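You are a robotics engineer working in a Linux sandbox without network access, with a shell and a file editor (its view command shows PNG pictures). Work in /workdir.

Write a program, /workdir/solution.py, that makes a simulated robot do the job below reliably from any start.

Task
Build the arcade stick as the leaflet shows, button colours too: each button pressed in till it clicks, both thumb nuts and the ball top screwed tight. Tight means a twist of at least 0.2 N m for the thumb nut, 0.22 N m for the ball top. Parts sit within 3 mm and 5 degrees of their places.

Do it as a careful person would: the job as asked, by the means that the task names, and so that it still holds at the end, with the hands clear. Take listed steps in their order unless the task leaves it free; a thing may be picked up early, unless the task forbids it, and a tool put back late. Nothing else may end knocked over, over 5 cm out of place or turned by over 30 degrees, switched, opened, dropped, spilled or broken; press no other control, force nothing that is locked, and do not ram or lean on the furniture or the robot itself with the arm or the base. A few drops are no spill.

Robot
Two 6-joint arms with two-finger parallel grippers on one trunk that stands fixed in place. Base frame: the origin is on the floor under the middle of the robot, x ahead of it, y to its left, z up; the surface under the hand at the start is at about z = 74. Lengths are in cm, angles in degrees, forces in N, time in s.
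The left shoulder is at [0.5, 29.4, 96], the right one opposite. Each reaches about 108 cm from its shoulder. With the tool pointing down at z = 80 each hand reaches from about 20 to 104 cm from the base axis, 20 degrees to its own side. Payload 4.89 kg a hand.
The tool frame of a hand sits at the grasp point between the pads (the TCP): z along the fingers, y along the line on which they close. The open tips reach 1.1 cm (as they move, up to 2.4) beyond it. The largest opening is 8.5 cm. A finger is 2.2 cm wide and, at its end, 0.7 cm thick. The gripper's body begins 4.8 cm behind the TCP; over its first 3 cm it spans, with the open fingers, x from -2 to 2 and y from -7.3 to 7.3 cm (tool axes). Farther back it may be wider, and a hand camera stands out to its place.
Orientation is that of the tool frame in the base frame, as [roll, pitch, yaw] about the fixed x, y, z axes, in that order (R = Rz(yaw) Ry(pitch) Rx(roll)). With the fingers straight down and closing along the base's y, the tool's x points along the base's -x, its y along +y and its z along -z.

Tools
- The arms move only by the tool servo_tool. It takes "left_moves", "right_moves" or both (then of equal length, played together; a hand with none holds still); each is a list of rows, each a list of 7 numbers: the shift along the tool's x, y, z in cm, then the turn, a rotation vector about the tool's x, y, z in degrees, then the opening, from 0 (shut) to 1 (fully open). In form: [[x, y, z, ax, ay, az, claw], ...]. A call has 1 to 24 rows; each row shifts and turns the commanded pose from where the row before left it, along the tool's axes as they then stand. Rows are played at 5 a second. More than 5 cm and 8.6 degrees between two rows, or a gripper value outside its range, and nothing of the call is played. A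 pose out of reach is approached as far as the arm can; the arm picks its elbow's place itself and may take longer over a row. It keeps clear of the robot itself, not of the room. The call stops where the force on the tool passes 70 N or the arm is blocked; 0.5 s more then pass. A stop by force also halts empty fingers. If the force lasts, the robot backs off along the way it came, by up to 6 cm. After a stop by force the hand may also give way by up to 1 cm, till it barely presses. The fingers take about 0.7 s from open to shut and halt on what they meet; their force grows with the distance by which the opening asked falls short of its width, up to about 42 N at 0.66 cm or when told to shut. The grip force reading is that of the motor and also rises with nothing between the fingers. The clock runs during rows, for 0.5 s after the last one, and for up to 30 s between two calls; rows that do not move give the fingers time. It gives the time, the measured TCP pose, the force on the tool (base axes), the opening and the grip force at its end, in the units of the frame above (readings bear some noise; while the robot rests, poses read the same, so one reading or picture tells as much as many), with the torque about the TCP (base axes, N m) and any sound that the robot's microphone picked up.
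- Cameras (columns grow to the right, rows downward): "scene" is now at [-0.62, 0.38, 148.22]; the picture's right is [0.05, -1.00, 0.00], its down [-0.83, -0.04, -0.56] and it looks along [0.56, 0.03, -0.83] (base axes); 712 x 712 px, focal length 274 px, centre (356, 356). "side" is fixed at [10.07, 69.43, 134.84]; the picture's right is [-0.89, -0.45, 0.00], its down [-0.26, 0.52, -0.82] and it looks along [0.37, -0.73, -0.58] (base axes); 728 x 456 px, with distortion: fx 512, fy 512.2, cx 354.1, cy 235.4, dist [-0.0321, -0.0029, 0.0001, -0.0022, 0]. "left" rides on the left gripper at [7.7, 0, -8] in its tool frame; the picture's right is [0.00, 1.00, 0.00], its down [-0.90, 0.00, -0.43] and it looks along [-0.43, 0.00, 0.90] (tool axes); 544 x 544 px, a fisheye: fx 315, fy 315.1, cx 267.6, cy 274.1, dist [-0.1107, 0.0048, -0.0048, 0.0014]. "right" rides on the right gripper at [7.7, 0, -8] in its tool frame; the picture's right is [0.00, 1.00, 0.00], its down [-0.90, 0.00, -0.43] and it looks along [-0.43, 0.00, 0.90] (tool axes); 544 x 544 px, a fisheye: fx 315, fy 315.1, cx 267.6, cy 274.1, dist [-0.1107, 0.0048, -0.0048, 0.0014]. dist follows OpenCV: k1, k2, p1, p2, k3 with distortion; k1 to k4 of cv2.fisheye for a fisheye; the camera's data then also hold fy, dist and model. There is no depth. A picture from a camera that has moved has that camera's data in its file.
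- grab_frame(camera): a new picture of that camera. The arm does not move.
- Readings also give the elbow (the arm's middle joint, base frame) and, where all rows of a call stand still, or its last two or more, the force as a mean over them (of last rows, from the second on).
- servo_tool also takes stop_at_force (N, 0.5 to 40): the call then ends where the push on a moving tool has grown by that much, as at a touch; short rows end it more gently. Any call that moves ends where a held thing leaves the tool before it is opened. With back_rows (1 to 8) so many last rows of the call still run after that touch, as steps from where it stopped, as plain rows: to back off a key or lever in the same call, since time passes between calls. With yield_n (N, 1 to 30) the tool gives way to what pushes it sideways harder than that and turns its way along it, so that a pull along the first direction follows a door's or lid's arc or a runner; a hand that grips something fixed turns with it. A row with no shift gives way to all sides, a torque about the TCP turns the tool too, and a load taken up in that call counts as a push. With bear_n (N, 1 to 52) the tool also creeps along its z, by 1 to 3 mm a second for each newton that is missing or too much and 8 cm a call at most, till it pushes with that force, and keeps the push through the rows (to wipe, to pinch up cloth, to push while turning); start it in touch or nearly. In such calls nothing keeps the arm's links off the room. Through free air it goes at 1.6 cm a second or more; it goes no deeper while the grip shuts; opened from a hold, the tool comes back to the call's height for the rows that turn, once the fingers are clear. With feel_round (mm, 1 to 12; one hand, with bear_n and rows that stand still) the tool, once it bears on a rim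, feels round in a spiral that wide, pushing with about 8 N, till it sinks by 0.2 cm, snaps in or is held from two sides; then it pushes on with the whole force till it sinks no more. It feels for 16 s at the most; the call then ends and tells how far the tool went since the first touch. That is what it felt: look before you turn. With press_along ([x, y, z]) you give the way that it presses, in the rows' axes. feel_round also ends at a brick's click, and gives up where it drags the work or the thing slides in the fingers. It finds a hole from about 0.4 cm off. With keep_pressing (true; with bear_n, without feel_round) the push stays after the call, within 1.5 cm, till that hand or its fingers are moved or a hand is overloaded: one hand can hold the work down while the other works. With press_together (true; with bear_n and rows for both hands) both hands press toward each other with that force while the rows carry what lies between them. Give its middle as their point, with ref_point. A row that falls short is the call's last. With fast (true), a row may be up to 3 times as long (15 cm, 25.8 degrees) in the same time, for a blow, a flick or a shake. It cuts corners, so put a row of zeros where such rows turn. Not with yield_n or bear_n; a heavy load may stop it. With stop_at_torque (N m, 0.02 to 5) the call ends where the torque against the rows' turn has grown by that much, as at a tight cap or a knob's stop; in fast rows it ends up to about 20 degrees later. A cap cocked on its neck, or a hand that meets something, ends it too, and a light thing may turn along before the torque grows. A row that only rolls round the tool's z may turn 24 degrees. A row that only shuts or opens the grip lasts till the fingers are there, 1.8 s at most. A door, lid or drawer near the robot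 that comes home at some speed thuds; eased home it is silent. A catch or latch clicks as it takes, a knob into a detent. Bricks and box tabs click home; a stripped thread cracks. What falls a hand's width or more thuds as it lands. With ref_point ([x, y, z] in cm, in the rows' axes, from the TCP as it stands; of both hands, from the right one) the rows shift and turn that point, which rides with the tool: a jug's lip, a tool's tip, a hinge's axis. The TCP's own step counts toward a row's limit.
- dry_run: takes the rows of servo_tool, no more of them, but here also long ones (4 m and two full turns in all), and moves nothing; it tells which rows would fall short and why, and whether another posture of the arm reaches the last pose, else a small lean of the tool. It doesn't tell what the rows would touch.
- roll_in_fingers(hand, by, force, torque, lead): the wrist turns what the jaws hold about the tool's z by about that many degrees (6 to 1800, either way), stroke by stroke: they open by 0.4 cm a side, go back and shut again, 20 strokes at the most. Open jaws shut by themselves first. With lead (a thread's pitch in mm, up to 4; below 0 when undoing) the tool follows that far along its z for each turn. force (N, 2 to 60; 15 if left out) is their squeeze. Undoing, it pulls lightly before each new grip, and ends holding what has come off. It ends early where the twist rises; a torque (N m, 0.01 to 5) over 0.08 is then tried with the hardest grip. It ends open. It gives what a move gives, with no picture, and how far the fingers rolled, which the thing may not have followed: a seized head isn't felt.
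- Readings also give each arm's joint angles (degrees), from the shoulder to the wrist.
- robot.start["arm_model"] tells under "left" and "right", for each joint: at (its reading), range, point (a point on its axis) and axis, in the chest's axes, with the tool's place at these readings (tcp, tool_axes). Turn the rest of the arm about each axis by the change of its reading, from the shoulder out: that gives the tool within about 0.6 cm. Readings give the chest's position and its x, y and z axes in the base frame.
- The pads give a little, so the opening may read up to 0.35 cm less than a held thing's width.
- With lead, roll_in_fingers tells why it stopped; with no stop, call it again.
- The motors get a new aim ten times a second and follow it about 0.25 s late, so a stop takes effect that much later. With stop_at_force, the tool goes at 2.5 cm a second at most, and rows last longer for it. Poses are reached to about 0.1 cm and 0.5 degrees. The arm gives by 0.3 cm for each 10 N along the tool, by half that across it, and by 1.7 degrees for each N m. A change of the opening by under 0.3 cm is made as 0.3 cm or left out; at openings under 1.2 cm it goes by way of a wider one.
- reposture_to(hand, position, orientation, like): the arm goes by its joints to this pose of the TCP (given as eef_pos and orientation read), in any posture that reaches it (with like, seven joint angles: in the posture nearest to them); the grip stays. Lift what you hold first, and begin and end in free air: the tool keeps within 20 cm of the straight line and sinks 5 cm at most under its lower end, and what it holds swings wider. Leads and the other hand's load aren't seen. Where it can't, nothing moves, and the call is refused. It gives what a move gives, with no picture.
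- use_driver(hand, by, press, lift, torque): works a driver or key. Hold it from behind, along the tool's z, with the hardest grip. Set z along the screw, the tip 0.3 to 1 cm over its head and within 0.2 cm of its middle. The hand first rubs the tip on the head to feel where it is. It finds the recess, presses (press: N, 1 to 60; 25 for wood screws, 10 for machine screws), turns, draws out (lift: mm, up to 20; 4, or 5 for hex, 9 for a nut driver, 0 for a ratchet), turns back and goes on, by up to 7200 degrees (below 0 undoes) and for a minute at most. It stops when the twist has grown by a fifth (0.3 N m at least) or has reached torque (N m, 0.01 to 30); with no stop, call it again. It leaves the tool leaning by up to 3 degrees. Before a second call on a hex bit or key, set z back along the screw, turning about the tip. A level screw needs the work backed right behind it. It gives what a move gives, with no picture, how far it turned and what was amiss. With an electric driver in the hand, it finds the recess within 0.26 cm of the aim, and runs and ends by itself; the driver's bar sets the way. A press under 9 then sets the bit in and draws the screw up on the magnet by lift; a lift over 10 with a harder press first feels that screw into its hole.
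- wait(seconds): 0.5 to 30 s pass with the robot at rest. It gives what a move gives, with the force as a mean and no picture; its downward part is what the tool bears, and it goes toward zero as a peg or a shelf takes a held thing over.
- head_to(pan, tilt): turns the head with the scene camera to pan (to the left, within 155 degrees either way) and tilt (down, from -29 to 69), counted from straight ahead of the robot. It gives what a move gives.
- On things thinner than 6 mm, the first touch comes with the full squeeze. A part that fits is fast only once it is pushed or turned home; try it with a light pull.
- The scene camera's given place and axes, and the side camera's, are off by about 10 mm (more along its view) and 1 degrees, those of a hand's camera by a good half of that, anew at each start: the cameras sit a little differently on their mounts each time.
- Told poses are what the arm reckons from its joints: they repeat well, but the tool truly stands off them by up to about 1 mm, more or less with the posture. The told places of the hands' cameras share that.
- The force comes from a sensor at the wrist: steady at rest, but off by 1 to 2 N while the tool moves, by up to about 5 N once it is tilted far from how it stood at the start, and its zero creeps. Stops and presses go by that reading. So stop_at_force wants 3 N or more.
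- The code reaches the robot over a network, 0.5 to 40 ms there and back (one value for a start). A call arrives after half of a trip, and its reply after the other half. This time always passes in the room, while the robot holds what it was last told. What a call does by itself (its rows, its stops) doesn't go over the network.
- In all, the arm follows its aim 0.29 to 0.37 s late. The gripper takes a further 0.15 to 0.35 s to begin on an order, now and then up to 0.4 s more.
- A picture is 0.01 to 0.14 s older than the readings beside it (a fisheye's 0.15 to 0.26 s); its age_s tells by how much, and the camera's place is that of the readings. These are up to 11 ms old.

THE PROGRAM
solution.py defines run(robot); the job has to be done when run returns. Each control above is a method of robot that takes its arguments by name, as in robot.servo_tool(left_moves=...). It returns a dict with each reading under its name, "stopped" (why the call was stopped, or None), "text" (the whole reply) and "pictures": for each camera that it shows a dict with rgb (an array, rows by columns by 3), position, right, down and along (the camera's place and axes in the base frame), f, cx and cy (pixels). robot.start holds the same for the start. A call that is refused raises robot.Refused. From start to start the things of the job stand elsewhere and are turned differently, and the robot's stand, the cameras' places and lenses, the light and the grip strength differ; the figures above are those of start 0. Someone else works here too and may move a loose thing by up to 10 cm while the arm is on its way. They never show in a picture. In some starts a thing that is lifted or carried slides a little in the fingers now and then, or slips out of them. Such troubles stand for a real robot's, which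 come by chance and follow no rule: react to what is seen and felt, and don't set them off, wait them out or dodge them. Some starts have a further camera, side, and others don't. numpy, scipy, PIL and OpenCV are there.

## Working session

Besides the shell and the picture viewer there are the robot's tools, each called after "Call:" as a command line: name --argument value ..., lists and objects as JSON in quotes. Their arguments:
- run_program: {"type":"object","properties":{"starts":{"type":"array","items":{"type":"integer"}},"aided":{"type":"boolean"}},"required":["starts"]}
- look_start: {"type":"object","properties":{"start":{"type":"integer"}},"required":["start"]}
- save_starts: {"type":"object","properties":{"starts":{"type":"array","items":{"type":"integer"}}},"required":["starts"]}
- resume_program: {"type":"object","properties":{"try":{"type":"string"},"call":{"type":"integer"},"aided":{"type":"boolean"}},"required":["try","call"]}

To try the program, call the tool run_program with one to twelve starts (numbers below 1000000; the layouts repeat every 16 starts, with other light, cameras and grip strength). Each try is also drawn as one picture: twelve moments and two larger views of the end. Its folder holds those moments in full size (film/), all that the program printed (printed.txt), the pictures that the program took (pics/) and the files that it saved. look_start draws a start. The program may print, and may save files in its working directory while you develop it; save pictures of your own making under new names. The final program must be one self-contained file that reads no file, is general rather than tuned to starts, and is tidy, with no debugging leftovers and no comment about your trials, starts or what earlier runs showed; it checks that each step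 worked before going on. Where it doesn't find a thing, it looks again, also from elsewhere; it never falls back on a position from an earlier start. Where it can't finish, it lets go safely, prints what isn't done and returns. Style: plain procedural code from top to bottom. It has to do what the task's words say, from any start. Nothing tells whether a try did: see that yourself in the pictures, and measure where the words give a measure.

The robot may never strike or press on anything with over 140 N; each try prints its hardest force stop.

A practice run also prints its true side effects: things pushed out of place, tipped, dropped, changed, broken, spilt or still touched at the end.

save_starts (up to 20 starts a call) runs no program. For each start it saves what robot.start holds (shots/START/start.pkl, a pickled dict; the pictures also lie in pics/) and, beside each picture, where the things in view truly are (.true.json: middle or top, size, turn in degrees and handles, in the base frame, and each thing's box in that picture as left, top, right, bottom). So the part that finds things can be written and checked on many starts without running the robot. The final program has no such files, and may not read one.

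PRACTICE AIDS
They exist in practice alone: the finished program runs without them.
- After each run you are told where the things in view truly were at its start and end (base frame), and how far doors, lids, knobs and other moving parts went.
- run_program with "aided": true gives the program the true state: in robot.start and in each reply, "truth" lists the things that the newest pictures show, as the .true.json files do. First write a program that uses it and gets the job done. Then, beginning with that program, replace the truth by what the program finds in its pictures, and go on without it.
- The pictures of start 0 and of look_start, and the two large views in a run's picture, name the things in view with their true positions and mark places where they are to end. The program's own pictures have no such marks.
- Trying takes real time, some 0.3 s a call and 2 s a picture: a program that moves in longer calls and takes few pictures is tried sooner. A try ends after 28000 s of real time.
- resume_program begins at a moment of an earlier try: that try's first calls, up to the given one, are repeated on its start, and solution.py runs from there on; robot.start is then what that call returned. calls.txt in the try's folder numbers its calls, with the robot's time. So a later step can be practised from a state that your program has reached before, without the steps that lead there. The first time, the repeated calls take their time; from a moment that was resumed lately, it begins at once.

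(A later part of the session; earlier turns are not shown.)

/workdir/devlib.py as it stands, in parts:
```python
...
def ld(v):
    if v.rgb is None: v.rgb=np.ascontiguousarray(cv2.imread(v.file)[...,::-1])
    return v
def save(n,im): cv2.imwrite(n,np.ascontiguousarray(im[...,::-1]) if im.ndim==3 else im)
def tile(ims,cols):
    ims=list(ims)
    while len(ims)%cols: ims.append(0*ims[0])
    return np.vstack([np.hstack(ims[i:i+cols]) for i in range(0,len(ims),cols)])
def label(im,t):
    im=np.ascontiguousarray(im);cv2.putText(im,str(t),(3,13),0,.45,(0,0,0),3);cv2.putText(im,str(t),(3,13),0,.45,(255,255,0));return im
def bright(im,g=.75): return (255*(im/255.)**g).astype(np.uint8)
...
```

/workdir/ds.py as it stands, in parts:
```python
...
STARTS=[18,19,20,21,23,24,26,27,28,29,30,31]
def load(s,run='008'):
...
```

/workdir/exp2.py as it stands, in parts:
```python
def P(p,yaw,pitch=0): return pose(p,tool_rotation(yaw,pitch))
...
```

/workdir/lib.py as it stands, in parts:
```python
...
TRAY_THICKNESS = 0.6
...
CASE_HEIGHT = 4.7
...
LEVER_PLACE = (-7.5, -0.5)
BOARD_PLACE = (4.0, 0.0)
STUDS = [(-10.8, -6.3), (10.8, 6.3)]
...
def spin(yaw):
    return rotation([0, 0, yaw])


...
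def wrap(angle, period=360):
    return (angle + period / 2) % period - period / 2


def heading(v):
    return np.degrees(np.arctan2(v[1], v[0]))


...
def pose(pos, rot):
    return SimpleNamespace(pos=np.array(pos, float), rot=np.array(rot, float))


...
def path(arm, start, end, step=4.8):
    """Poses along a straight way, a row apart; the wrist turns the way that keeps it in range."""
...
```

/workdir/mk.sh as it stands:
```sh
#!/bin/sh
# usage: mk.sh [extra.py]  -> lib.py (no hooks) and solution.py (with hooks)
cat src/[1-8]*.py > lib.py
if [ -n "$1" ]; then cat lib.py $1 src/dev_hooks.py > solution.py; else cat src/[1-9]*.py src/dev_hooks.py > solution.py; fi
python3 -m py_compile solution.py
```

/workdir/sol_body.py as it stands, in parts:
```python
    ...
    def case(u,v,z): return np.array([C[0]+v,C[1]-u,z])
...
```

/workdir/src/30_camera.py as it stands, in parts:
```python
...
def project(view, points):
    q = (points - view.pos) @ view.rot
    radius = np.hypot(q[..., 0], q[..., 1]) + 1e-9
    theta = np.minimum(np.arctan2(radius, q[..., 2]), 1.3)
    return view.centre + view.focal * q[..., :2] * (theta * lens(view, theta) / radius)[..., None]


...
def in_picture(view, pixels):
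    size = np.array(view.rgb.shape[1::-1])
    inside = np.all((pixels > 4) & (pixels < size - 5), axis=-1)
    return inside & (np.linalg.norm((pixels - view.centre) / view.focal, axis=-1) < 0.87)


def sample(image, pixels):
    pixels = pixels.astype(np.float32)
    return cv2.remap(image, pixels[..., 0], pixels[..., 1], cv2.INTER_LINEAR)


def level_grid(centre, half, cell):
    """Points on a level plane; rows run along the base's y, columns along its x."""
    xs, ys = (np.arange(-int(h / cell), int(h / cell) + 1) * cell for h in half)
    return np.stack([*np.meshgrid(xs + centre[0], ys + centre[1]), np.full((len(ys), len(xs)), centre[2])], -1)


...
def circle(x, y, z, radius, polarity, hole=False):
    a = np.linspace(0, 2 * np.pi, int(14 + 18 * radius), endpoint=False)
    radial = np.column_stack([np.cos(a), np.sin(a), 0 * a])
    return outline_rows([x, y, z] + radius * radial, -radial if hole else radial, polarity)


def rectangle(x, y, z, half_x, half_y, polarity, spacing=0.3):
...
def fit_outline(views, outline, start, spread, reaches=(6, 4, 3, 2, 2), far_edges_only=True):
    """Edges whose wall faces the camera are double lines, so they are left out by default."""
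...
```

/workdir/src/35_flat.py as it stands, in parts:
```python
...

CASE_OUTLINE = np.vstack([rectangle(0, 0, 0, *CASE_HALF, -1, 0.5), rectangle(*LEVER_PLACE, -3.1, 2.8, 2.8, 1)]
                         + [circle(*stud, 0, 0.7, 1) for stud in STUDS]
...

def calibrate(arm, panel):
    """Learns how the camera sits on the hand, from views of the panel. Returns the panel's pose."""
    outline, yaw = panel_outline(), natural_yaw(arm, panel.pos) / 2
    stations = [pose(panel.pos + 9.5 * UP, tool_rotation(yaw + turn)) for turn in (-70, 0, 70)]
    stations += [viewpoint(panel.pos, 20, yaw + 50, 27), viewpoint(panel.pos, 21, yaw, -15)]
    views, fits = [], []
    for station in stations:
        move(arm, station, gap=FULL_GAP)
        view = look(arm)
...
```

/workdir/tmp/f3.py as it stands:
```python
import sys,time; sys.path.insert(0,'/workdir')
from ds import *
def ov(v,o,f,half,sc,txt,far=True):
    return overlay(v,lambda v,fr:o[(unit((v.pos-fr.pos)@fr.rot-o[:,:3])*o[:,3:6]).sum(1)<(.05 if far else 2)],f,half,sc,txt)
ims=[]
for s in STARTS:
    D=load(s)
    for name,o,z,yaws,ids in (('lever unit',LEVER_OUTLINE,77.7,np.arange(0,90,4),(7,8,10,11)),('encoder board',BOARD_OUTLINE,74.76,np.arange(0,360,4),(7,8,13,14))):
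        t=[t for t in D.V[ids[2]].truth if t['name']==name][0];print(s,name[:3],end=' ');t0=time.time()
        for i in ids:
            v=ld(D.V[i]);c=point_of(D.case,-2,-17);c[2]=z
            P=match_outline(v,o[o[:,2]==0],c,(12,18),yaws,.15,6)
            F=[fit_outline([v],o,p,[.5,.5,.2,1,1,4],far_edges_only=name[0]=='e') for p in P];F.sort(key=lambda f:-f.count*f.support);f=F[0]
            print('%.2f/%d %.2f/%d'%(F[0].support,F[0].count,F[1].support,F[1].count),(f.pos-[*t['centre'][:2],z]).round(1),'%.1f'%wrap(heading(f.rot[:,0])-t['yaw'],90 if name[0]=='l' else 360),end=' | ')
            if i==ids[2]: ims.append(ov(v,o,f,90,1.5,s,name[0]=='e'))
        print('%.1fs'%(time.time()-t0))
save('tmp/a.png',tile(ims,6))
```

View /workdir/tmp/a.png

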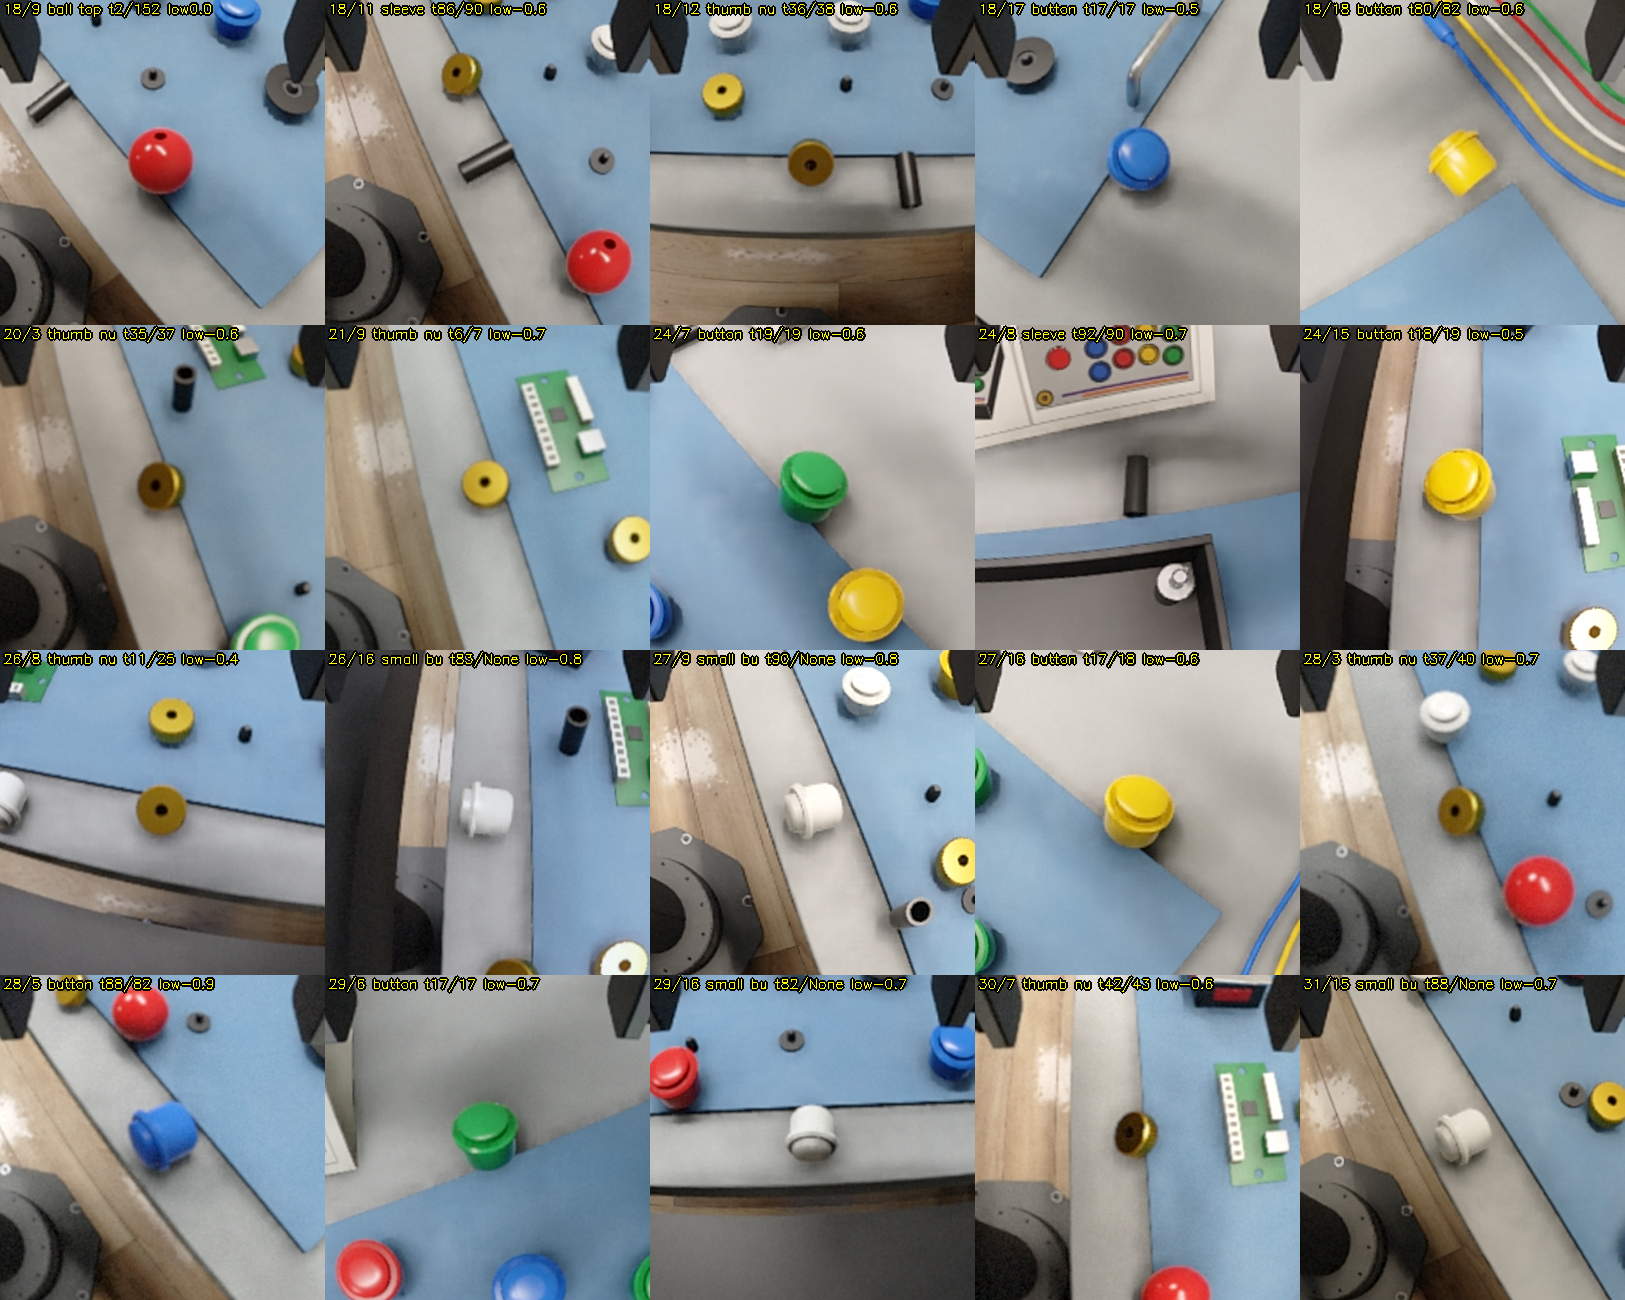

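```bash
cd /workdir && cat > tmp/f4.py <<'E'
import sys,time; sys.path.insert(0,'/workdir')
from ds import *
# mean rectified picture of the board at several heights
S=[]
for s in STARTS:
    D=load(s);t=[t for t in D.V[13].truth if t['name']=='encoder board'][0]
    vs=[ld(D.V[i]) for i in(13,14)]
    o=np.vstack([rectangle(0,0,0,4,1.8,0,.2)]+[circle(x,0,0,.28,0,True) for x in(-3.4,3.4)]*3);o=o[np.abs(o[:,0])>2.9]
    f=fit_outline(vs,o,pose([*t['centre'][:2],74.76],spin(t['yaw'])),[.3,.3,.03,.1,.1,2],(4,3,2,2),False)
    print(s,'%.2f'%f.support,(f.pos-[*t['centre'][:2],74.76]).round(2),round(wrap(heading(f.rot[:,0])-t['yaw']),1));S.append((vs,f))
ims=[]
for z in(0,.25,.5,.65,.8,.95):
    g=level_grid([0,0,z],(4.6,2.6),.02)[::-1]
    im=np.mean([sample(v.rgb,project(v,g@f.rot.T+f.pos)) for vs,f in S for v in vs],0).astype(np.uint8)
    im=label(bright(im),z)
    for x in range(-4,5): cv2.line(im,(230+50*x,250),(230+50*x,260),(255,255,0))
    for y in range(-2,3): cv2.line(im,(0,130+50*y),(10,130+50*y),(255,255,0))
    ims.append(im)
save('tmp/a.png',tile(ims,3))
E
python3 tmp/f4.py; python3 devlib.py runs/008_start24 3 1 0,0,544,544 1 23 24 25 26 27; cp tmp/a.png tmp/b.png; python3 tmp/f4.py >/dev/null
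```

```text
18 0.58 [-0.02 -0.02 -0.  ] 0.1
19 0.59 [ 0.07 -0.07  0.01] 0.3
20 0.79 [-0.05  0.03  0.  ] -1.0
21 0.68 [0.01 0.06 0.  ] -0.5
23 0.50 [-0.14 -0.05  0.  ] -1.0
24 0.65 [0.13 0.01 0.01] 0.7
26 0.65 [0.13 0.08 0.01] -0.2
27 0.71 [ 0.07 -0.08 -0.  ] -0.0
28 0.59 [-0.08 -0.13  0.01] 0.1
29 0.72 [ 0.15  0.07 -0.  ] 0.0
30 0.47 [-0.19  0.05  0.  ] -0.4
31 0.68 [ 0.22 -0.08 -0.01] 0.5
```

View /workdir/tmp/a.png

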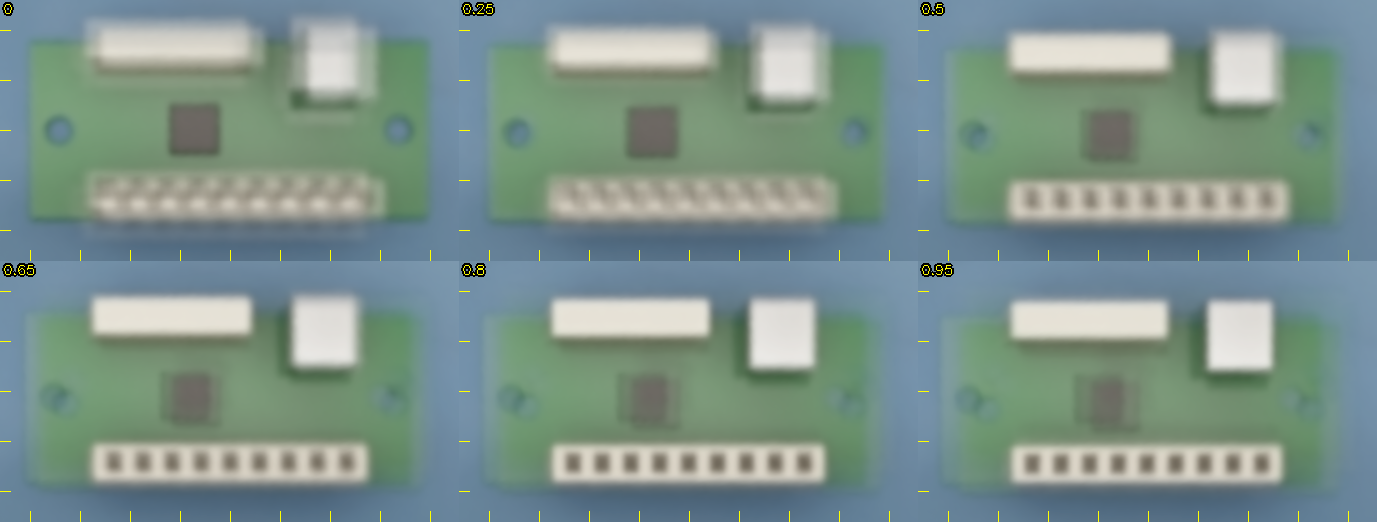

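View /workdir/tmp/b.png

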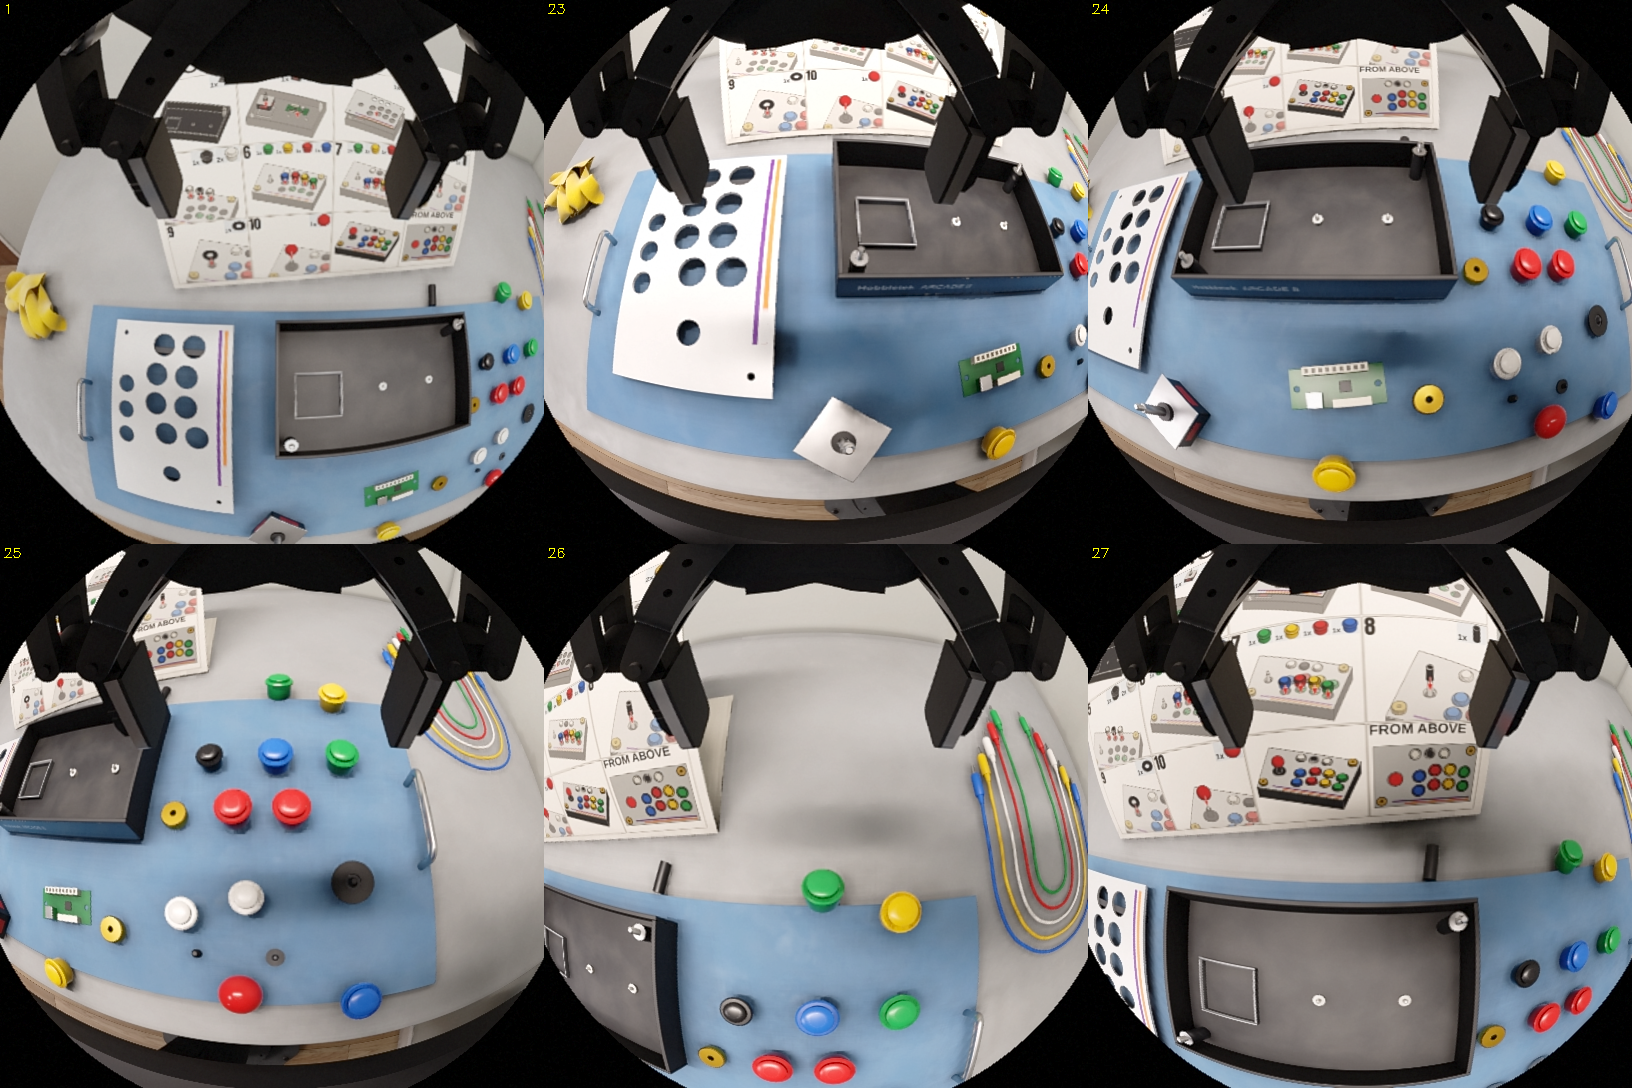

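```bash
cd /workdir && python3 - <<'E'
s=open('src/35_flat.py').read()
a=s.index('CASE_OUTLINE =');b=s.index('def calibrate(')
s=s[:a]+'''CASE_OUTLINE = np.vstack([rectangle(0, 0, 0, 12.48, 7.99, -1, 0.5), rectangle(*LEVER_PLACE, -3.05, 2.8, 2.8, 1)]
                         + [circle(*stud, 0, 0.69, 1) for stud in STUDS]
                         + [circle(BOARD_PLACE[0] + x, 0, -3.4, 0.48, 1) for x in (-3.4, 3.4)])
LEVER_OUTLINE = rectangle(0, 0, 0, 2.65, 2.65, 0, 0.2)
BOARD_EDGE = rectangle(0, 0, 0, 4.0, 1.8, 0, 0.2)
BOARD_OUTLINE = np.vstack([BOARD_EDGE[np.abs(BOARD_EDGE[:, 0]) > 2.9], rectangle(-0.7, 0, 0.1, 0.5, 0.5, 0, 0.1),
                           rectangle(0, -1.44, 0.8, 2.73, 0.36, 1, 0.2), rectangle(-1.15, 1.44, 0.8, 1.57, 0.36, 1, 0.2),
                           rectangle(1.85, 1.11, 1.0, 0.65, 0.69, 0, 0.15)]
                          + [circle(x, 0, 0, 0.28, 0, True) for x in (-3.4, 3.4)])


'''+s[b:]
open('src/35_flat.py','w').write(s)
E
./mk.sh exp2.py; sed -i "s/77.7,np/77.5,np/; s/match_outline(v,o\[o\[:,2\]==0\]/match_outline(v,o if name[0]=='l' else BOARD_EDGE/; s/key=lambda f:-f.count\*f.support/key=lambda f:-f.support*(f.count>60)/" tmp/f3.py; export OMP_NUM_THREADS=1; python3 tmp/f3.py | grep enc &
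cat > tmp/f5.py <<'E'
import sys,time; sys.path.insert(0,'/workdir')
from ds import *
from itertools import combinations
def sweep(views,case,cell=.3):
    u,h=np.meshgrid(np.arange(-40,40,cell),np.arange(1,16,cell));feet=np.arange(9,26,.4);scores=[]
    for foot in feet:
        pts=np.stack([u,foot+.53*h,h-CASE_HEIGHT-TRAY_THICKNESS],-1)@case.rot.T+case.pos;P=[]
        for v in views:
            px=project(v,pts);g=sample(v.rgb,px).mean(2).astype(np.float32)
            g=cv2.GaussianBlur(g,(0,0),.8)-cv2.GaussianBlur(g,(0,0),3)
            P.append(g/np.sqrt(cv2.GaussianBlur(g*g,(0,0),3)+16)*in_picture(v,px))
        scores.append(sum(a*b for a,b in combinations(P,2)).mean(0))
    return cv2.blur(np.array(scores,np.float32),(15,1)),u[0],feet
ims=[]
for s in STARTS:
    D=load(s);t=time.time();S,u,feet=sweep([ld(D.V[i]) for i in range(23,28)],D.case)
    k=S.max(0)>.2;print(s,'%.1f'%(time.time()-t),S.max().round(2),u[k][[0,-1]].round(1),feet[S.argmax(0)][k][::12].round(1))
    ims.append(label(cv2.resize(np.clip(S[::-1]*200,0,255).astype(np.uint8),None,fx=2,fy=3)[...,None].repeat(3,2),s))
save('tmp/b.png',tile(ims,3))
E
python3 tmp/f5.py; wait
```

```text
18 0.7 2.39 [-18.7  39.8] [17.  16.6 16.6 16.6 17.  16.6 17.  16.6 17.  17.  17.  17.  17.   9.4
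 19.4 10.6]
19 0.7 4.04 [-25.9  37.1] [19.  19.  18.2 17.8 17.4 17.  16.2 15.8 15.4 15.  14.2 13.4 13.  13.
 11.8 11.  11.8 13.4]
20 0.7 2.95 [-28.9  39.8] [15.  15.  15.4 14.6 15.  14.6 14.6 14.6 14.6 14.2 14.2 13.8 13.4  9.
  9.8  9.4  9.   9.4]
21 0.7 3.32 [-30.7  39.8] [18.2 18.2 17.8 17.4 17.  16.6 16.6 16.6 16.2 15.8 15.4 15.4 15.  14.6
  9.8 10.2 13.8 14.6 14.6]
23 0.7 2.39 [-29.5  38.9] [15.8 15.8 15.4 15.  15.  14.6 14.2 14.2 14.2 13.4 13.4 13.  12.2  9.
  9.4 13.4  9.4]
24 0.7 3.54 [-28.3  39.8] [13.4 13.4 13.8 14.2 14.6 15.  15.  15.4 15.8 16.2 16.6 16.6 17.   9.4
 11.4 11.8  9.   9.8 14.6]
26 0.7 3.64 [-25.6  35. ] [17.4 17.4 17.  16.6 16.2 15.8 15.4 15.  15.  14.2 13.8 13.4 13.  20.2
 22.6  9. ]
27 0.7 2.44 [-22.   37.4] [ 9.4 13.8 13.8 15.  15.  15.8 15.8 16.6 17.  17.4 17.8  9.  18.2 18.6
  9.4  9.4]
28 0.7 3.31 [-25.3  39.8] [17.4 16.6 16.6 16.2 16.2 16.2 15.8 16.2 16.2 15.8 15.8 15.4 15.4 15.8
 10.2 14.2  9.4  9.8]
29 0.7 3.42 [-23.8  39.8] [20.2 19.8 19.  18.6 18.2 17.4 16.6 16.2 15.4 15.  14.2 13.8 13.4 20.2
 11.4  9.4  9.8 20.2]
30 0.7 2.48 [-25.   39.8] [13.  13.  13.4 13.4 13.8  9.  14.6 15.  15.4 15.4 15.8 15.8 15.8  9.4
  9.  18.2 19.4]
31 0.7 2.78 [-22.   39.8] [15.4 15.  15.  15.  15.4  9.  15.4 15.8 15.8 15.4 15.4 15.4 15.8 15.8
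  9.  18.2 17.8]
18 enc 0.99/141 0.68/97 [ 0.1 -0.2 -0.1] 0.5 | 0.88/143 0.64/104 [-0.  -0.2  0.1] 0.8 | 0.93/132 0.62/88 [ 0. -0.  0.] 0.6 | 0.84/147 0.62/105 [ 0.  -0.1  0.1] 0.4 | 1.5s
19 enc 0.97/185 0.69/130 [ 0.  -0.1  0. ] 0.2 | 0.94/215 0.64/147 [ 0.  -0.1 -0.1] -0.3 | 0.96/184 0.68/128 [ 0.  -0.1  0. ] -0.1 | 0.89/161 0.65/117 [ 0.1 -0.1  0. ] -0.2 | 1.5s
20 enc 0.96/183 0.66/125 [-0.2  0.2  0. ] -0.4 | 0.97/221 0.70/154 [-0.1  0.1 -0.2] -0.3 | 0.91/130 0.60/85 [-0.   0.1  0. ] -0.4 | 0.99/177 0.66/119 [-0.  0. -0.] -0.9 | 1.5s
21 enc 0.97/194 0.69/130 [-0.2  0.2 -0. ] -0.7 | 1.00/260 0.70/162 [-0.   0.2 -0.1] -1.0 | 0.93/132 0.61/87 [-0.   0.1  0. ] -0.8 | 0.94/164 0.64/116 [-0.   0.1 -0. ] -1.0 | 1.5s
23 enc 0.97/138 0.76/108 [-0.2  0.   0.1] -0.7 | 0.95/200 0.68/144 [-0.  -0.  -0.1] -1.0 | 0.93/150 0.68/109 [-0.1 -0.   0. ] -0.5 | 0.55/63 0.49/79 [ 7.6  6.1 -0. ] 32.9 | 1.5s
24 enc 0.97/209 0.70/152 [ 0.1 -0.   0. ] 0.2 | 0.96/208 0.68/156 [ 0.1 -0.1 -0.2] 0.5 | 0.89/169 0.61/116 [0.1 0.  0.1] 0.5 | 0.90/159 0.61/111 [ 0.1 -0.   0.1] 0.5 | 1.5s
26 enc 0.97/174 0.71/125 [0.1 0.  0. ] 0.2 | 0.98/211 0.75/155 [ 0.1  0.  -0.1] 0.0 | 0.95/138 0.63/91 [0.1 0.1 0. ] -0.1 | 0.17/32 0.31/59 [-8.6 -7.4  0.1] -174.7 | 1.5s
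27 enc 0.97/187 0.68/128 [-0. -0.  0.] -0.1 | 0.94/216 0.67/145 [ 0.  -0.1 -0.1] -0.2 | 0.35/57 0.27/43 [ 9.5 11.7 -0. ] 179.4 | 0.26/49 0.27/51 [ -8.8 -10.1   0.1] 179.3 | 1.6s
28 enc 0.98/196 0.68/128 [ 0.1 -0.2  0. ] 0.7 | 0.95/217 0.69/153 [-0.1 -0.2 -0. ] 0.2 | 0.23/37 0.23/37 [ 9.3 11.2  0. ] -179.4 | 0.90/162 0.63/113 [-0.  -0.1  0. ] 0.4 | 1.6s
29 enc 0.98/197 0.68/128 [ 0.1  0.1 -0. ] 0.2 | 0.97/222 0.70/155 [ 0.1  0.1 -0.1] -0.5 | 0.30/49 0.35/49 [ 9.4 11.2 -0. ] 179.2 | 0.20/38 0.19/33 [-8.6 -7.5  0.2] 179.1 | 0.9s
30 enc 0.97/186 0.69/130 [-0.1  0.1 -0. ] 0.2 | 0.94/213 0.67/147 [-0.1  0.1 -0.2] 0.1 | 0.29/46 0.28/47 [ 9.  11.7  0. ] -179.9 | 0.90/162 0.63/113 [-0.1  0.  -0. ] -0.0 | 0.9s
31 enc 0.94/134 0.64/91 [ 0.1 -0.   0. ] 0.2 | 0.94/207 0.64/146 [ 0.2 -0.1  0. ] 0.2 | 0.92/185 0.67/126 [ 0.2 -0.   0.1] 0.1 | 0.90/158 0.68/115 [ 0.2 -0.1  0. ] 0.6 | 0.9s
```

View /workdir/tmp/b.png

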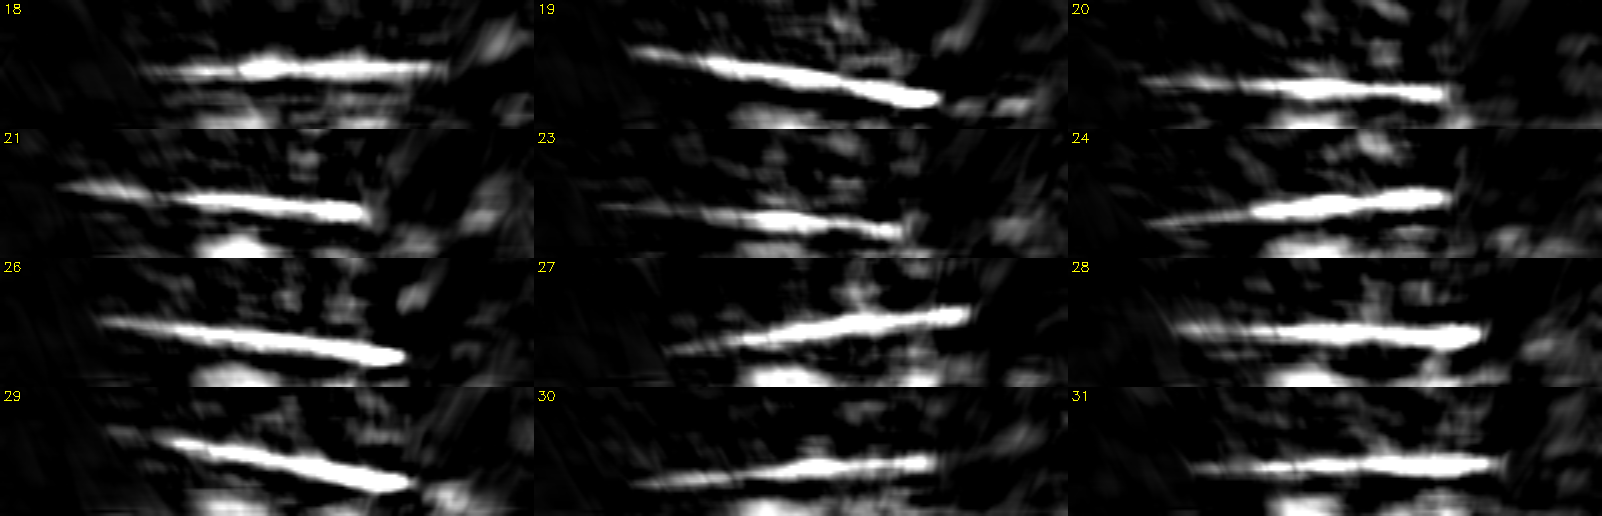

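```bash
cd /workdir && grep -v TRUTH runs/007_start0/log.txt | grep -E "press|roll|feel|heard|^#[0-9]+ [0-9/]+ R +\{" | cut -c1-420 | sed -n '1,22p;44,75p'
```

```text
#14 19/36 L feel_towards<grab {'stop_at_force': 6} [34.64, 13.34, 78.74] [179.8, -0.1, 174.9] F [-0.1, 0.0, -0.5] Tz 0.0 g 6.73 0.1 
#20 29/57 L feel_towards<seat {'stop_at_force': 4} [55.53, 12.5, 79.49] [179.9, 0.1, -179.9] F [-0.1, 0.4, 0.3] Tz 0.01 g 5.28 41.1 stopped in row 8 (left hand): TOUCH
#21 30/62 L press<seat {'bear_n': 15} [55.55, 12.5, 79.48] [179.9, 0.0, -179.9] F [-2.7, 1.3, 14.2] Tz 0.02 g 5.28 41.2 
#27 40/78 L feel_towards<grab {'stop_at_force': 6} [40.04, 3.47, 77.13] [179.9, 0.1, -90.2] F [-0.7, 0.2, -0.1] Tz 0.02 g 5.02 0.1 
#33 49/95 L feel_towards<seat {'stop_at_force': 4} [56.04, 0.96, 78.35] [180.0, 0.2, -90.2] F [-0.5, -0.2, -0.3] Tz 0.03 g 3.61 42.0 stopped in row 7 (left hand): TOUCH
#34 50/100 L press<seat {'bear_n': 15} [56.06, 0.97, 78.32] [179.9, 0.0, -90.2] F [-4.2, 3.0, 15.7] Tz 0.0 g 3.61 41.3 
#40 60/115 L feel_towards {'stop_at_force': 4} [53.63, 31.17, 77.92] [179.9, 0.2, -79.7] F [-0.3, -0.5, 0.0] Tz 0.02 g 7.07 0.0 
#50 72/155 L feel_towards<seat {'stop_at_force': 4} [56.68, 3.01, 80.84] [-179.9, 0.1, -173.3] F [-2.7, 1.3, 2.6] Tz -0.21 g 4.86 38.7 stopped in row 9 (left hand): TOUCH
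#51 73/162 L press<seat {'bear_n': 10} [56.67, 2.97, 80.83] [-179.7, 0.3, -173.4] F [-0.8, -0.3, 11.5] Tz 0.09 g 4.83 38.7 
#72 103/215 R feel_towards<grab {'stop_at_force': 6} [43.8, -20.45, 77.58] [-180.0, -0.1, -89.9] F [-0.1, -1.0, 0.7] Tz 0.02 g 3.91 0.0 
#79 112/233 R feel_towards {'stop_at_force': 4} [49.72, 15.91, 83.65] [180.0, 0.1, -150.1] F [0.1, -0.7, 2.0] Tz 0.0 g 2.47 41.4 stopped in row 4 (right hand): TOUCH
#80 113/237 R press {'bear_n': 6} [49.72, 15.91, 83.64] [180.0, 0.1, -150.1] F [-0.7, -1.2, 5.7] Tz 0.0 g 2.47 41.6 
#81 134/299 R  {'by': 1800, 'force': 15, 'torque': 0.27, 'lead': 1.0} [49.72, 15.91, 83.35] [179.9, -0.1, -109.8] F [-0.4, -0.6, 1.9] Tz 0.01 g 0.0 33.8 fingers rolled: 140.0 | strokes: 2 | stopped: the grip shut on nothing
#89 146/319 R feel_towards<grab {'stop_at_force': 6} [36.3, -7.67, 77.53] [179.9, -0.1, -90.0] F [0.0, -0.8, 1.1] Tz 0.01 g 3.88 0.1 
#96 156/343 R feel_towards {'stop_at_force': 4} [62.19, -5.69, 83.25] [180.0, 0.1, -150.0] F [-1.0, -0.8, 0.9] Tz 0.02 g 2.47 41.9 stopped in row 6 (right hand): TOUCH
#97 157/347 R press {'bear_n': 6} [62.19, -5.69, 83.24] [180.0, 0.1, -150.0] F [-2.0, 2.1, 5.0] Tz 0.02 g 2.47 42.0 
#98 223/526 R  {'by': 1800, 'force': 15, 'torque': 0.27, 'lead': 1.0} [62.16, -5.64, 82.99] [-179.7, 0.3, 49.7] F [0.2, -0.6, 0.9] Tz -0.01 g 3.8 0.0 fingers rolled: 1060.0 | strokes: 7
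#99 286/713 R  {'by': 1800, 'force': 15, 'torque': 0.27, 'lead': 1.0} [62.23, -5.68, 82.89] [179.9, -0.7, 49.4] F [0.3, 0.1, 0.8] Tz 0.0 g 3.8 0.1 fingers rolled: 900.0 | strokes: 6
#100 320/808 R  {'by': 1800, 'force': 15, 'torque': 0.27, 'lead': 1.0} [62.33, -5.66, 82.96] [179.5, 0.1, -174.2] F [-0.3, 0.2, 1.2] Tz -0.01 g 3.76 0.1 fingers rolled: 205.0 | strokes: 4 | stopped: the twist at the wrist rose to the torque asked for
#107 329/824 R feel_towards<grab {'stop_at_force': 6} [56.58, -19.97, 78.45] [-179.9, 0.1, -120.0] F [0.2, -0.5, 1.3] Tz 0.01 g 4.75 0.0 
#114 339/842 R feel_towards {'stop_at_force': 4} [55.95, 6.89, 83.29] [-179.9, -0.4, 179.6] F [-0.7, -0.5, 1.5] Tz -0.01 g 3.34 41.9 stopped in row 6 (right hand): TOUCH
#115 347/877 R press {'bear_n': 8, 'feel_round': 3} [55.75, 6.84, 82.07] [179.7, 0.5, -179.3] F [0.0, 0.7, 1.2] Tz 0.01 g 3.34 41.7 the right tool went since the first touch: [-0.13, -0.02, 0.01] | stopped in row 3 (right hand): it sank and bears again, or is held from two sides; the commanded pose is now the measured one
#186 468/1067 R feel_towards {'stop_at_force': 4} [56.41, -4.49, 83.08] [179.7, 0.1, -178.8] F [-0.3, -0.5, 2.3] Tz -0.01 g 0.0 33.4 stopped in row 10 (right hand): TOUCH
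#187 469/1069 R press {'bear_n': 12} [56.44, -4.47, 82.94] [179.7, 0.2, -179.4] F [-2.5, -1.7, 11.7] Tz 0.0 g 0.0 31.4 heard: snap
#188 470/1071 R press {'bear_n': 25} [56.44, -4.47, 82.93] [179.7, 0.2, -179.4] F [-5.8, -3.6, 25.0] Tz 0.0 g 0.0 31.7 
#189 471/1074 R press {'bear_n': 40} [56.45, -4.47, 82.92] [179.7, 0.3, -179.4] F [-8.7, -5.7, 38.6] Tz 0.0 g 0.0 31.9 
#195 478/1082 R feel_towards<grab {'stop_at_force': 6} [47.28, -31.7, 80.27] [180.0, 0.1, -120.2] F [-1.2, -1.0, 4.6] Tz -0.04 g 4.83 0.5 stopped in row 7 (right hand): TOUCH
#201 486/1090 R feel_towards<grab {'stop_at_force': 6} [47.35, -31.73, 80.33] [179.9, 0.0, -119.7] F [-0.6, -0.1, 3.0] Tz 0.01 g 4.83 0.1 stopped in row 7 (right hand): TOUCH
#207 493/1099 R feel_towards<grab {'stop_at_force': 6} [47.32, -31.68, 80.3] [-179.9, -0.1, -119.7] F [-0.2, -0.1, 3.3] Tz -0.01 g 4.75 0.2 stopped in row 7 (right hand): TOUCH
#215 504/1109 R feel_towards {'stop_at_force': 4} [52.05, 6.96, 82.98] [-179.9, 0.1, 179.9] F [-0.3, -0.7, 1.6] Tz 0.01 g 4.83 0.0 
#220 511/1115 R feel_towards {'stop_at_force': 4} [52.05, 6.97, 82.36] [-179.9, 0.1, 179.9] F [-0.7, -0.2, 2.2] Tz 0.0 g 0.0 33.6 
#221 513/1117 R press {'bear_n': 12} [52.06, 6.97, 81.65] [-179.9, 0.1, 179.9] F [0.1, 0.0, 1.4] Tz 0.01 g 0.0 34.2 
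#222 514/1118 R press {'bear_n': 25} [52.04, 6.95, 80.09] [-179.9, 0.1, 179.9] F [0.3, -0.4, 2.4] Tz 0.0 g 0.0 33.5 
#223 515/1119 R press {'bear_n': 40} [52.05, 6.96, 78.34] [-179.9, 0.1, 179.9] F [0.0, -0.5, 1.7] Tz 0.01 g 0.0 34.0 
#229 523/1127 R feel_towards<grab {'stop_at_force': 6} [50.43, -19.98, 78.44] [-179.8, 0.0, -120.2] F [-0.4, 0.1, 1.9] Tz 0.0 g 4.83 0.1 
#236 533/1137 R feel_towards {'stop_at_force': 4} [53.43, 3.13, 83.25] [179.9, -0.3, -179.9] F [-0.5, -0.1, 1.5] Tz -0.01 g 3.34 41.7 stopped in row 5 (right hand): TOUCH
#237 546/1184 R press {'bear_n': 8, 'feel_round': 3} [53.35, 3.23, 82.07] [-179.8, 0.0, -179.5] F [-0.7, -1.0, 1.7] Tz 0.0 g 3.34 41.5 the right tool went since the first touch: [-0.1, 0.07, 0.01] | stopped in row 3 (right hand): it sank and bears again, or is held from two sides; the commanded pose is now the measured one
#242 554/1199 R feel_towards {'stop_at_force': 4} [53.44, 3.15, 83.09] [-179.8, 0.0, -179.5] F [-0.4, -0.2, 2.3] Tz 0.0 g 0.0 31.7 stopped in row 12 (right hand): TOUCH
#243 555/1203 R press {'bear_n': 12} [53.43, 3.17, 82.96] [-179.9, 0.1, -179.5] F [-2.5, -1.0, 10.3] Tz 0.01 g 0.0 32.0 heard: snap
#244 556/1208 R press {'bear_n': 25} [53.43, 3.18, 82.95] [-179.8, 0.2, -179.5] F [-5.6, -4.0, 24.1] Tz 0.01 g 0.0 31.6 
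#245 557/1212 R press {'bear_n': 40} [53.44, 3.18, 82.94] [-179.8, 0.2, -179.5] F [-9.1, -6.3, 39.8] Tz 0.0 g 0.0 32.3 
#251 566/1225 R feel_towards<grab {'stop_at_force': 6} [44.1, -3.19, 78.92] [179.8, 0.2, -89.9] F [-0.5, 0.0, 1.5] Tz 0.0 g 2.58 0.1 
#259 576/1243 R feel_towards<seat {'stop_at_force': 4} [55.55, 12.58, 86.72] [179.8, -0.1, -149.9] F [-0.8, -0.4, 2.1] Tz 0.0 g 1.29 41.9 stopped in row 7 (right hand): TOUCH
#260 582/1261 R press<seat {'bear_n': 8, 'feel_round': 3} [55.35, 12.68, 83.48] [-179.5, 0.0, -149.9] F [-0.6, -0.7, 1.7] Tz 0.01 g 1.29 42.3 the right tool went since the first touch: [-0.22, 0.09, -3.19] | stopped in row 3 (right hand): it sank and bears again, or is held from two sides; the commanded pose is now the measured one
#267 591/1275 R feel_towards<grab {'stop_at_force': 6} [44.21, -26.49, 77.46] [-179.9, -0.2, -120.0] F [-0.3, 0.1, 1.7] Tz 0.01 g 5.09 0.0 
#273 601/1296 R feel_towards<seat {'stop_at_force': 4} [55.59, 12.64, 84.18] [-179.9, 0.0, -149.9] F [-0.1, -0.2, 2.4] Tz 0.01 g 3.69 41.8 stopped in row 11 (right hand): TOUCH
#274 615/1342 R press<seat {'bear_n': 6, 'feel_round': 3} [55.31, 12.31, 82.02] [180.0, 0.1, -150.0] F [-0.7, -0.2, 2.7] Tz 0.0 g 3.69 41.7 the right tool went since the first touch: [-0.29, -0.3, -2.15] | stopped in row 3 (right hand): it sank and bears again, or is held from two sides; the commanded pose is now the measured one
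#281 624/1357 R feel_towards<grab {'stop_at_force': 6} [35.36, -17.76, 77.8] [-179.9, 0.2, -179.9] F [-0.6, 0.2, 2.2] Tz 0.01 g 4.98 0.0 
#287 633/1376 R feel_towards {'stop_at_force': 4} [55.5, 12.64, 86.21] [179.8, 0.3, -150.0] F [0.0, -0.2, 1.6] Tz 0.02 g 3.5 41.5 stopped in row 6 (right hand): TOUCH
#288 635/1379 R press {'bear_n': 6} [55.5, 12.62, 86.2] [179.8, 0.3, -150.0] F [-0.4, 2.5, 5.4] Tz 0.01 g 3.5 41.1 
#289 701/1500 R  {'by': 1800, 'force': 15, 'torque': 0.3, 'lead': 1.0} [55.45, 12.69, 86.08] [179.8, -0.9, 70.6] F [-0.7, 0.2, 1.5] Tz 0.01 g 4.98 0.0 fingers rolled: 1040.0 | strokes: 7
#290 767/1613 R  {'by': 1800, 'force': 15, 'torque': 0.3, 'lead': 1.0} [55.51, 12.61, 86.02] [179.7, -0.4, 70.7] F [-0.4, -0.7, 1.5] Tz 0.01 g 5.09 0.1 fingers rolled: 900.0 | strokes: 6
#291 816/1705 R  {'by': 1800, 'force': 15, 'torque': 0.3, 'lead': 1.0} [55.44, 12.63, 86.07] [179.1, 0.9, -165.5] F [-1.2, 0.0, 1.5] Tz 0.0 g 5.13 0.1 fingers rolled: 461.0 | strokes: 5 | stopped: the twist at the wrist rose to the torque asked for
```

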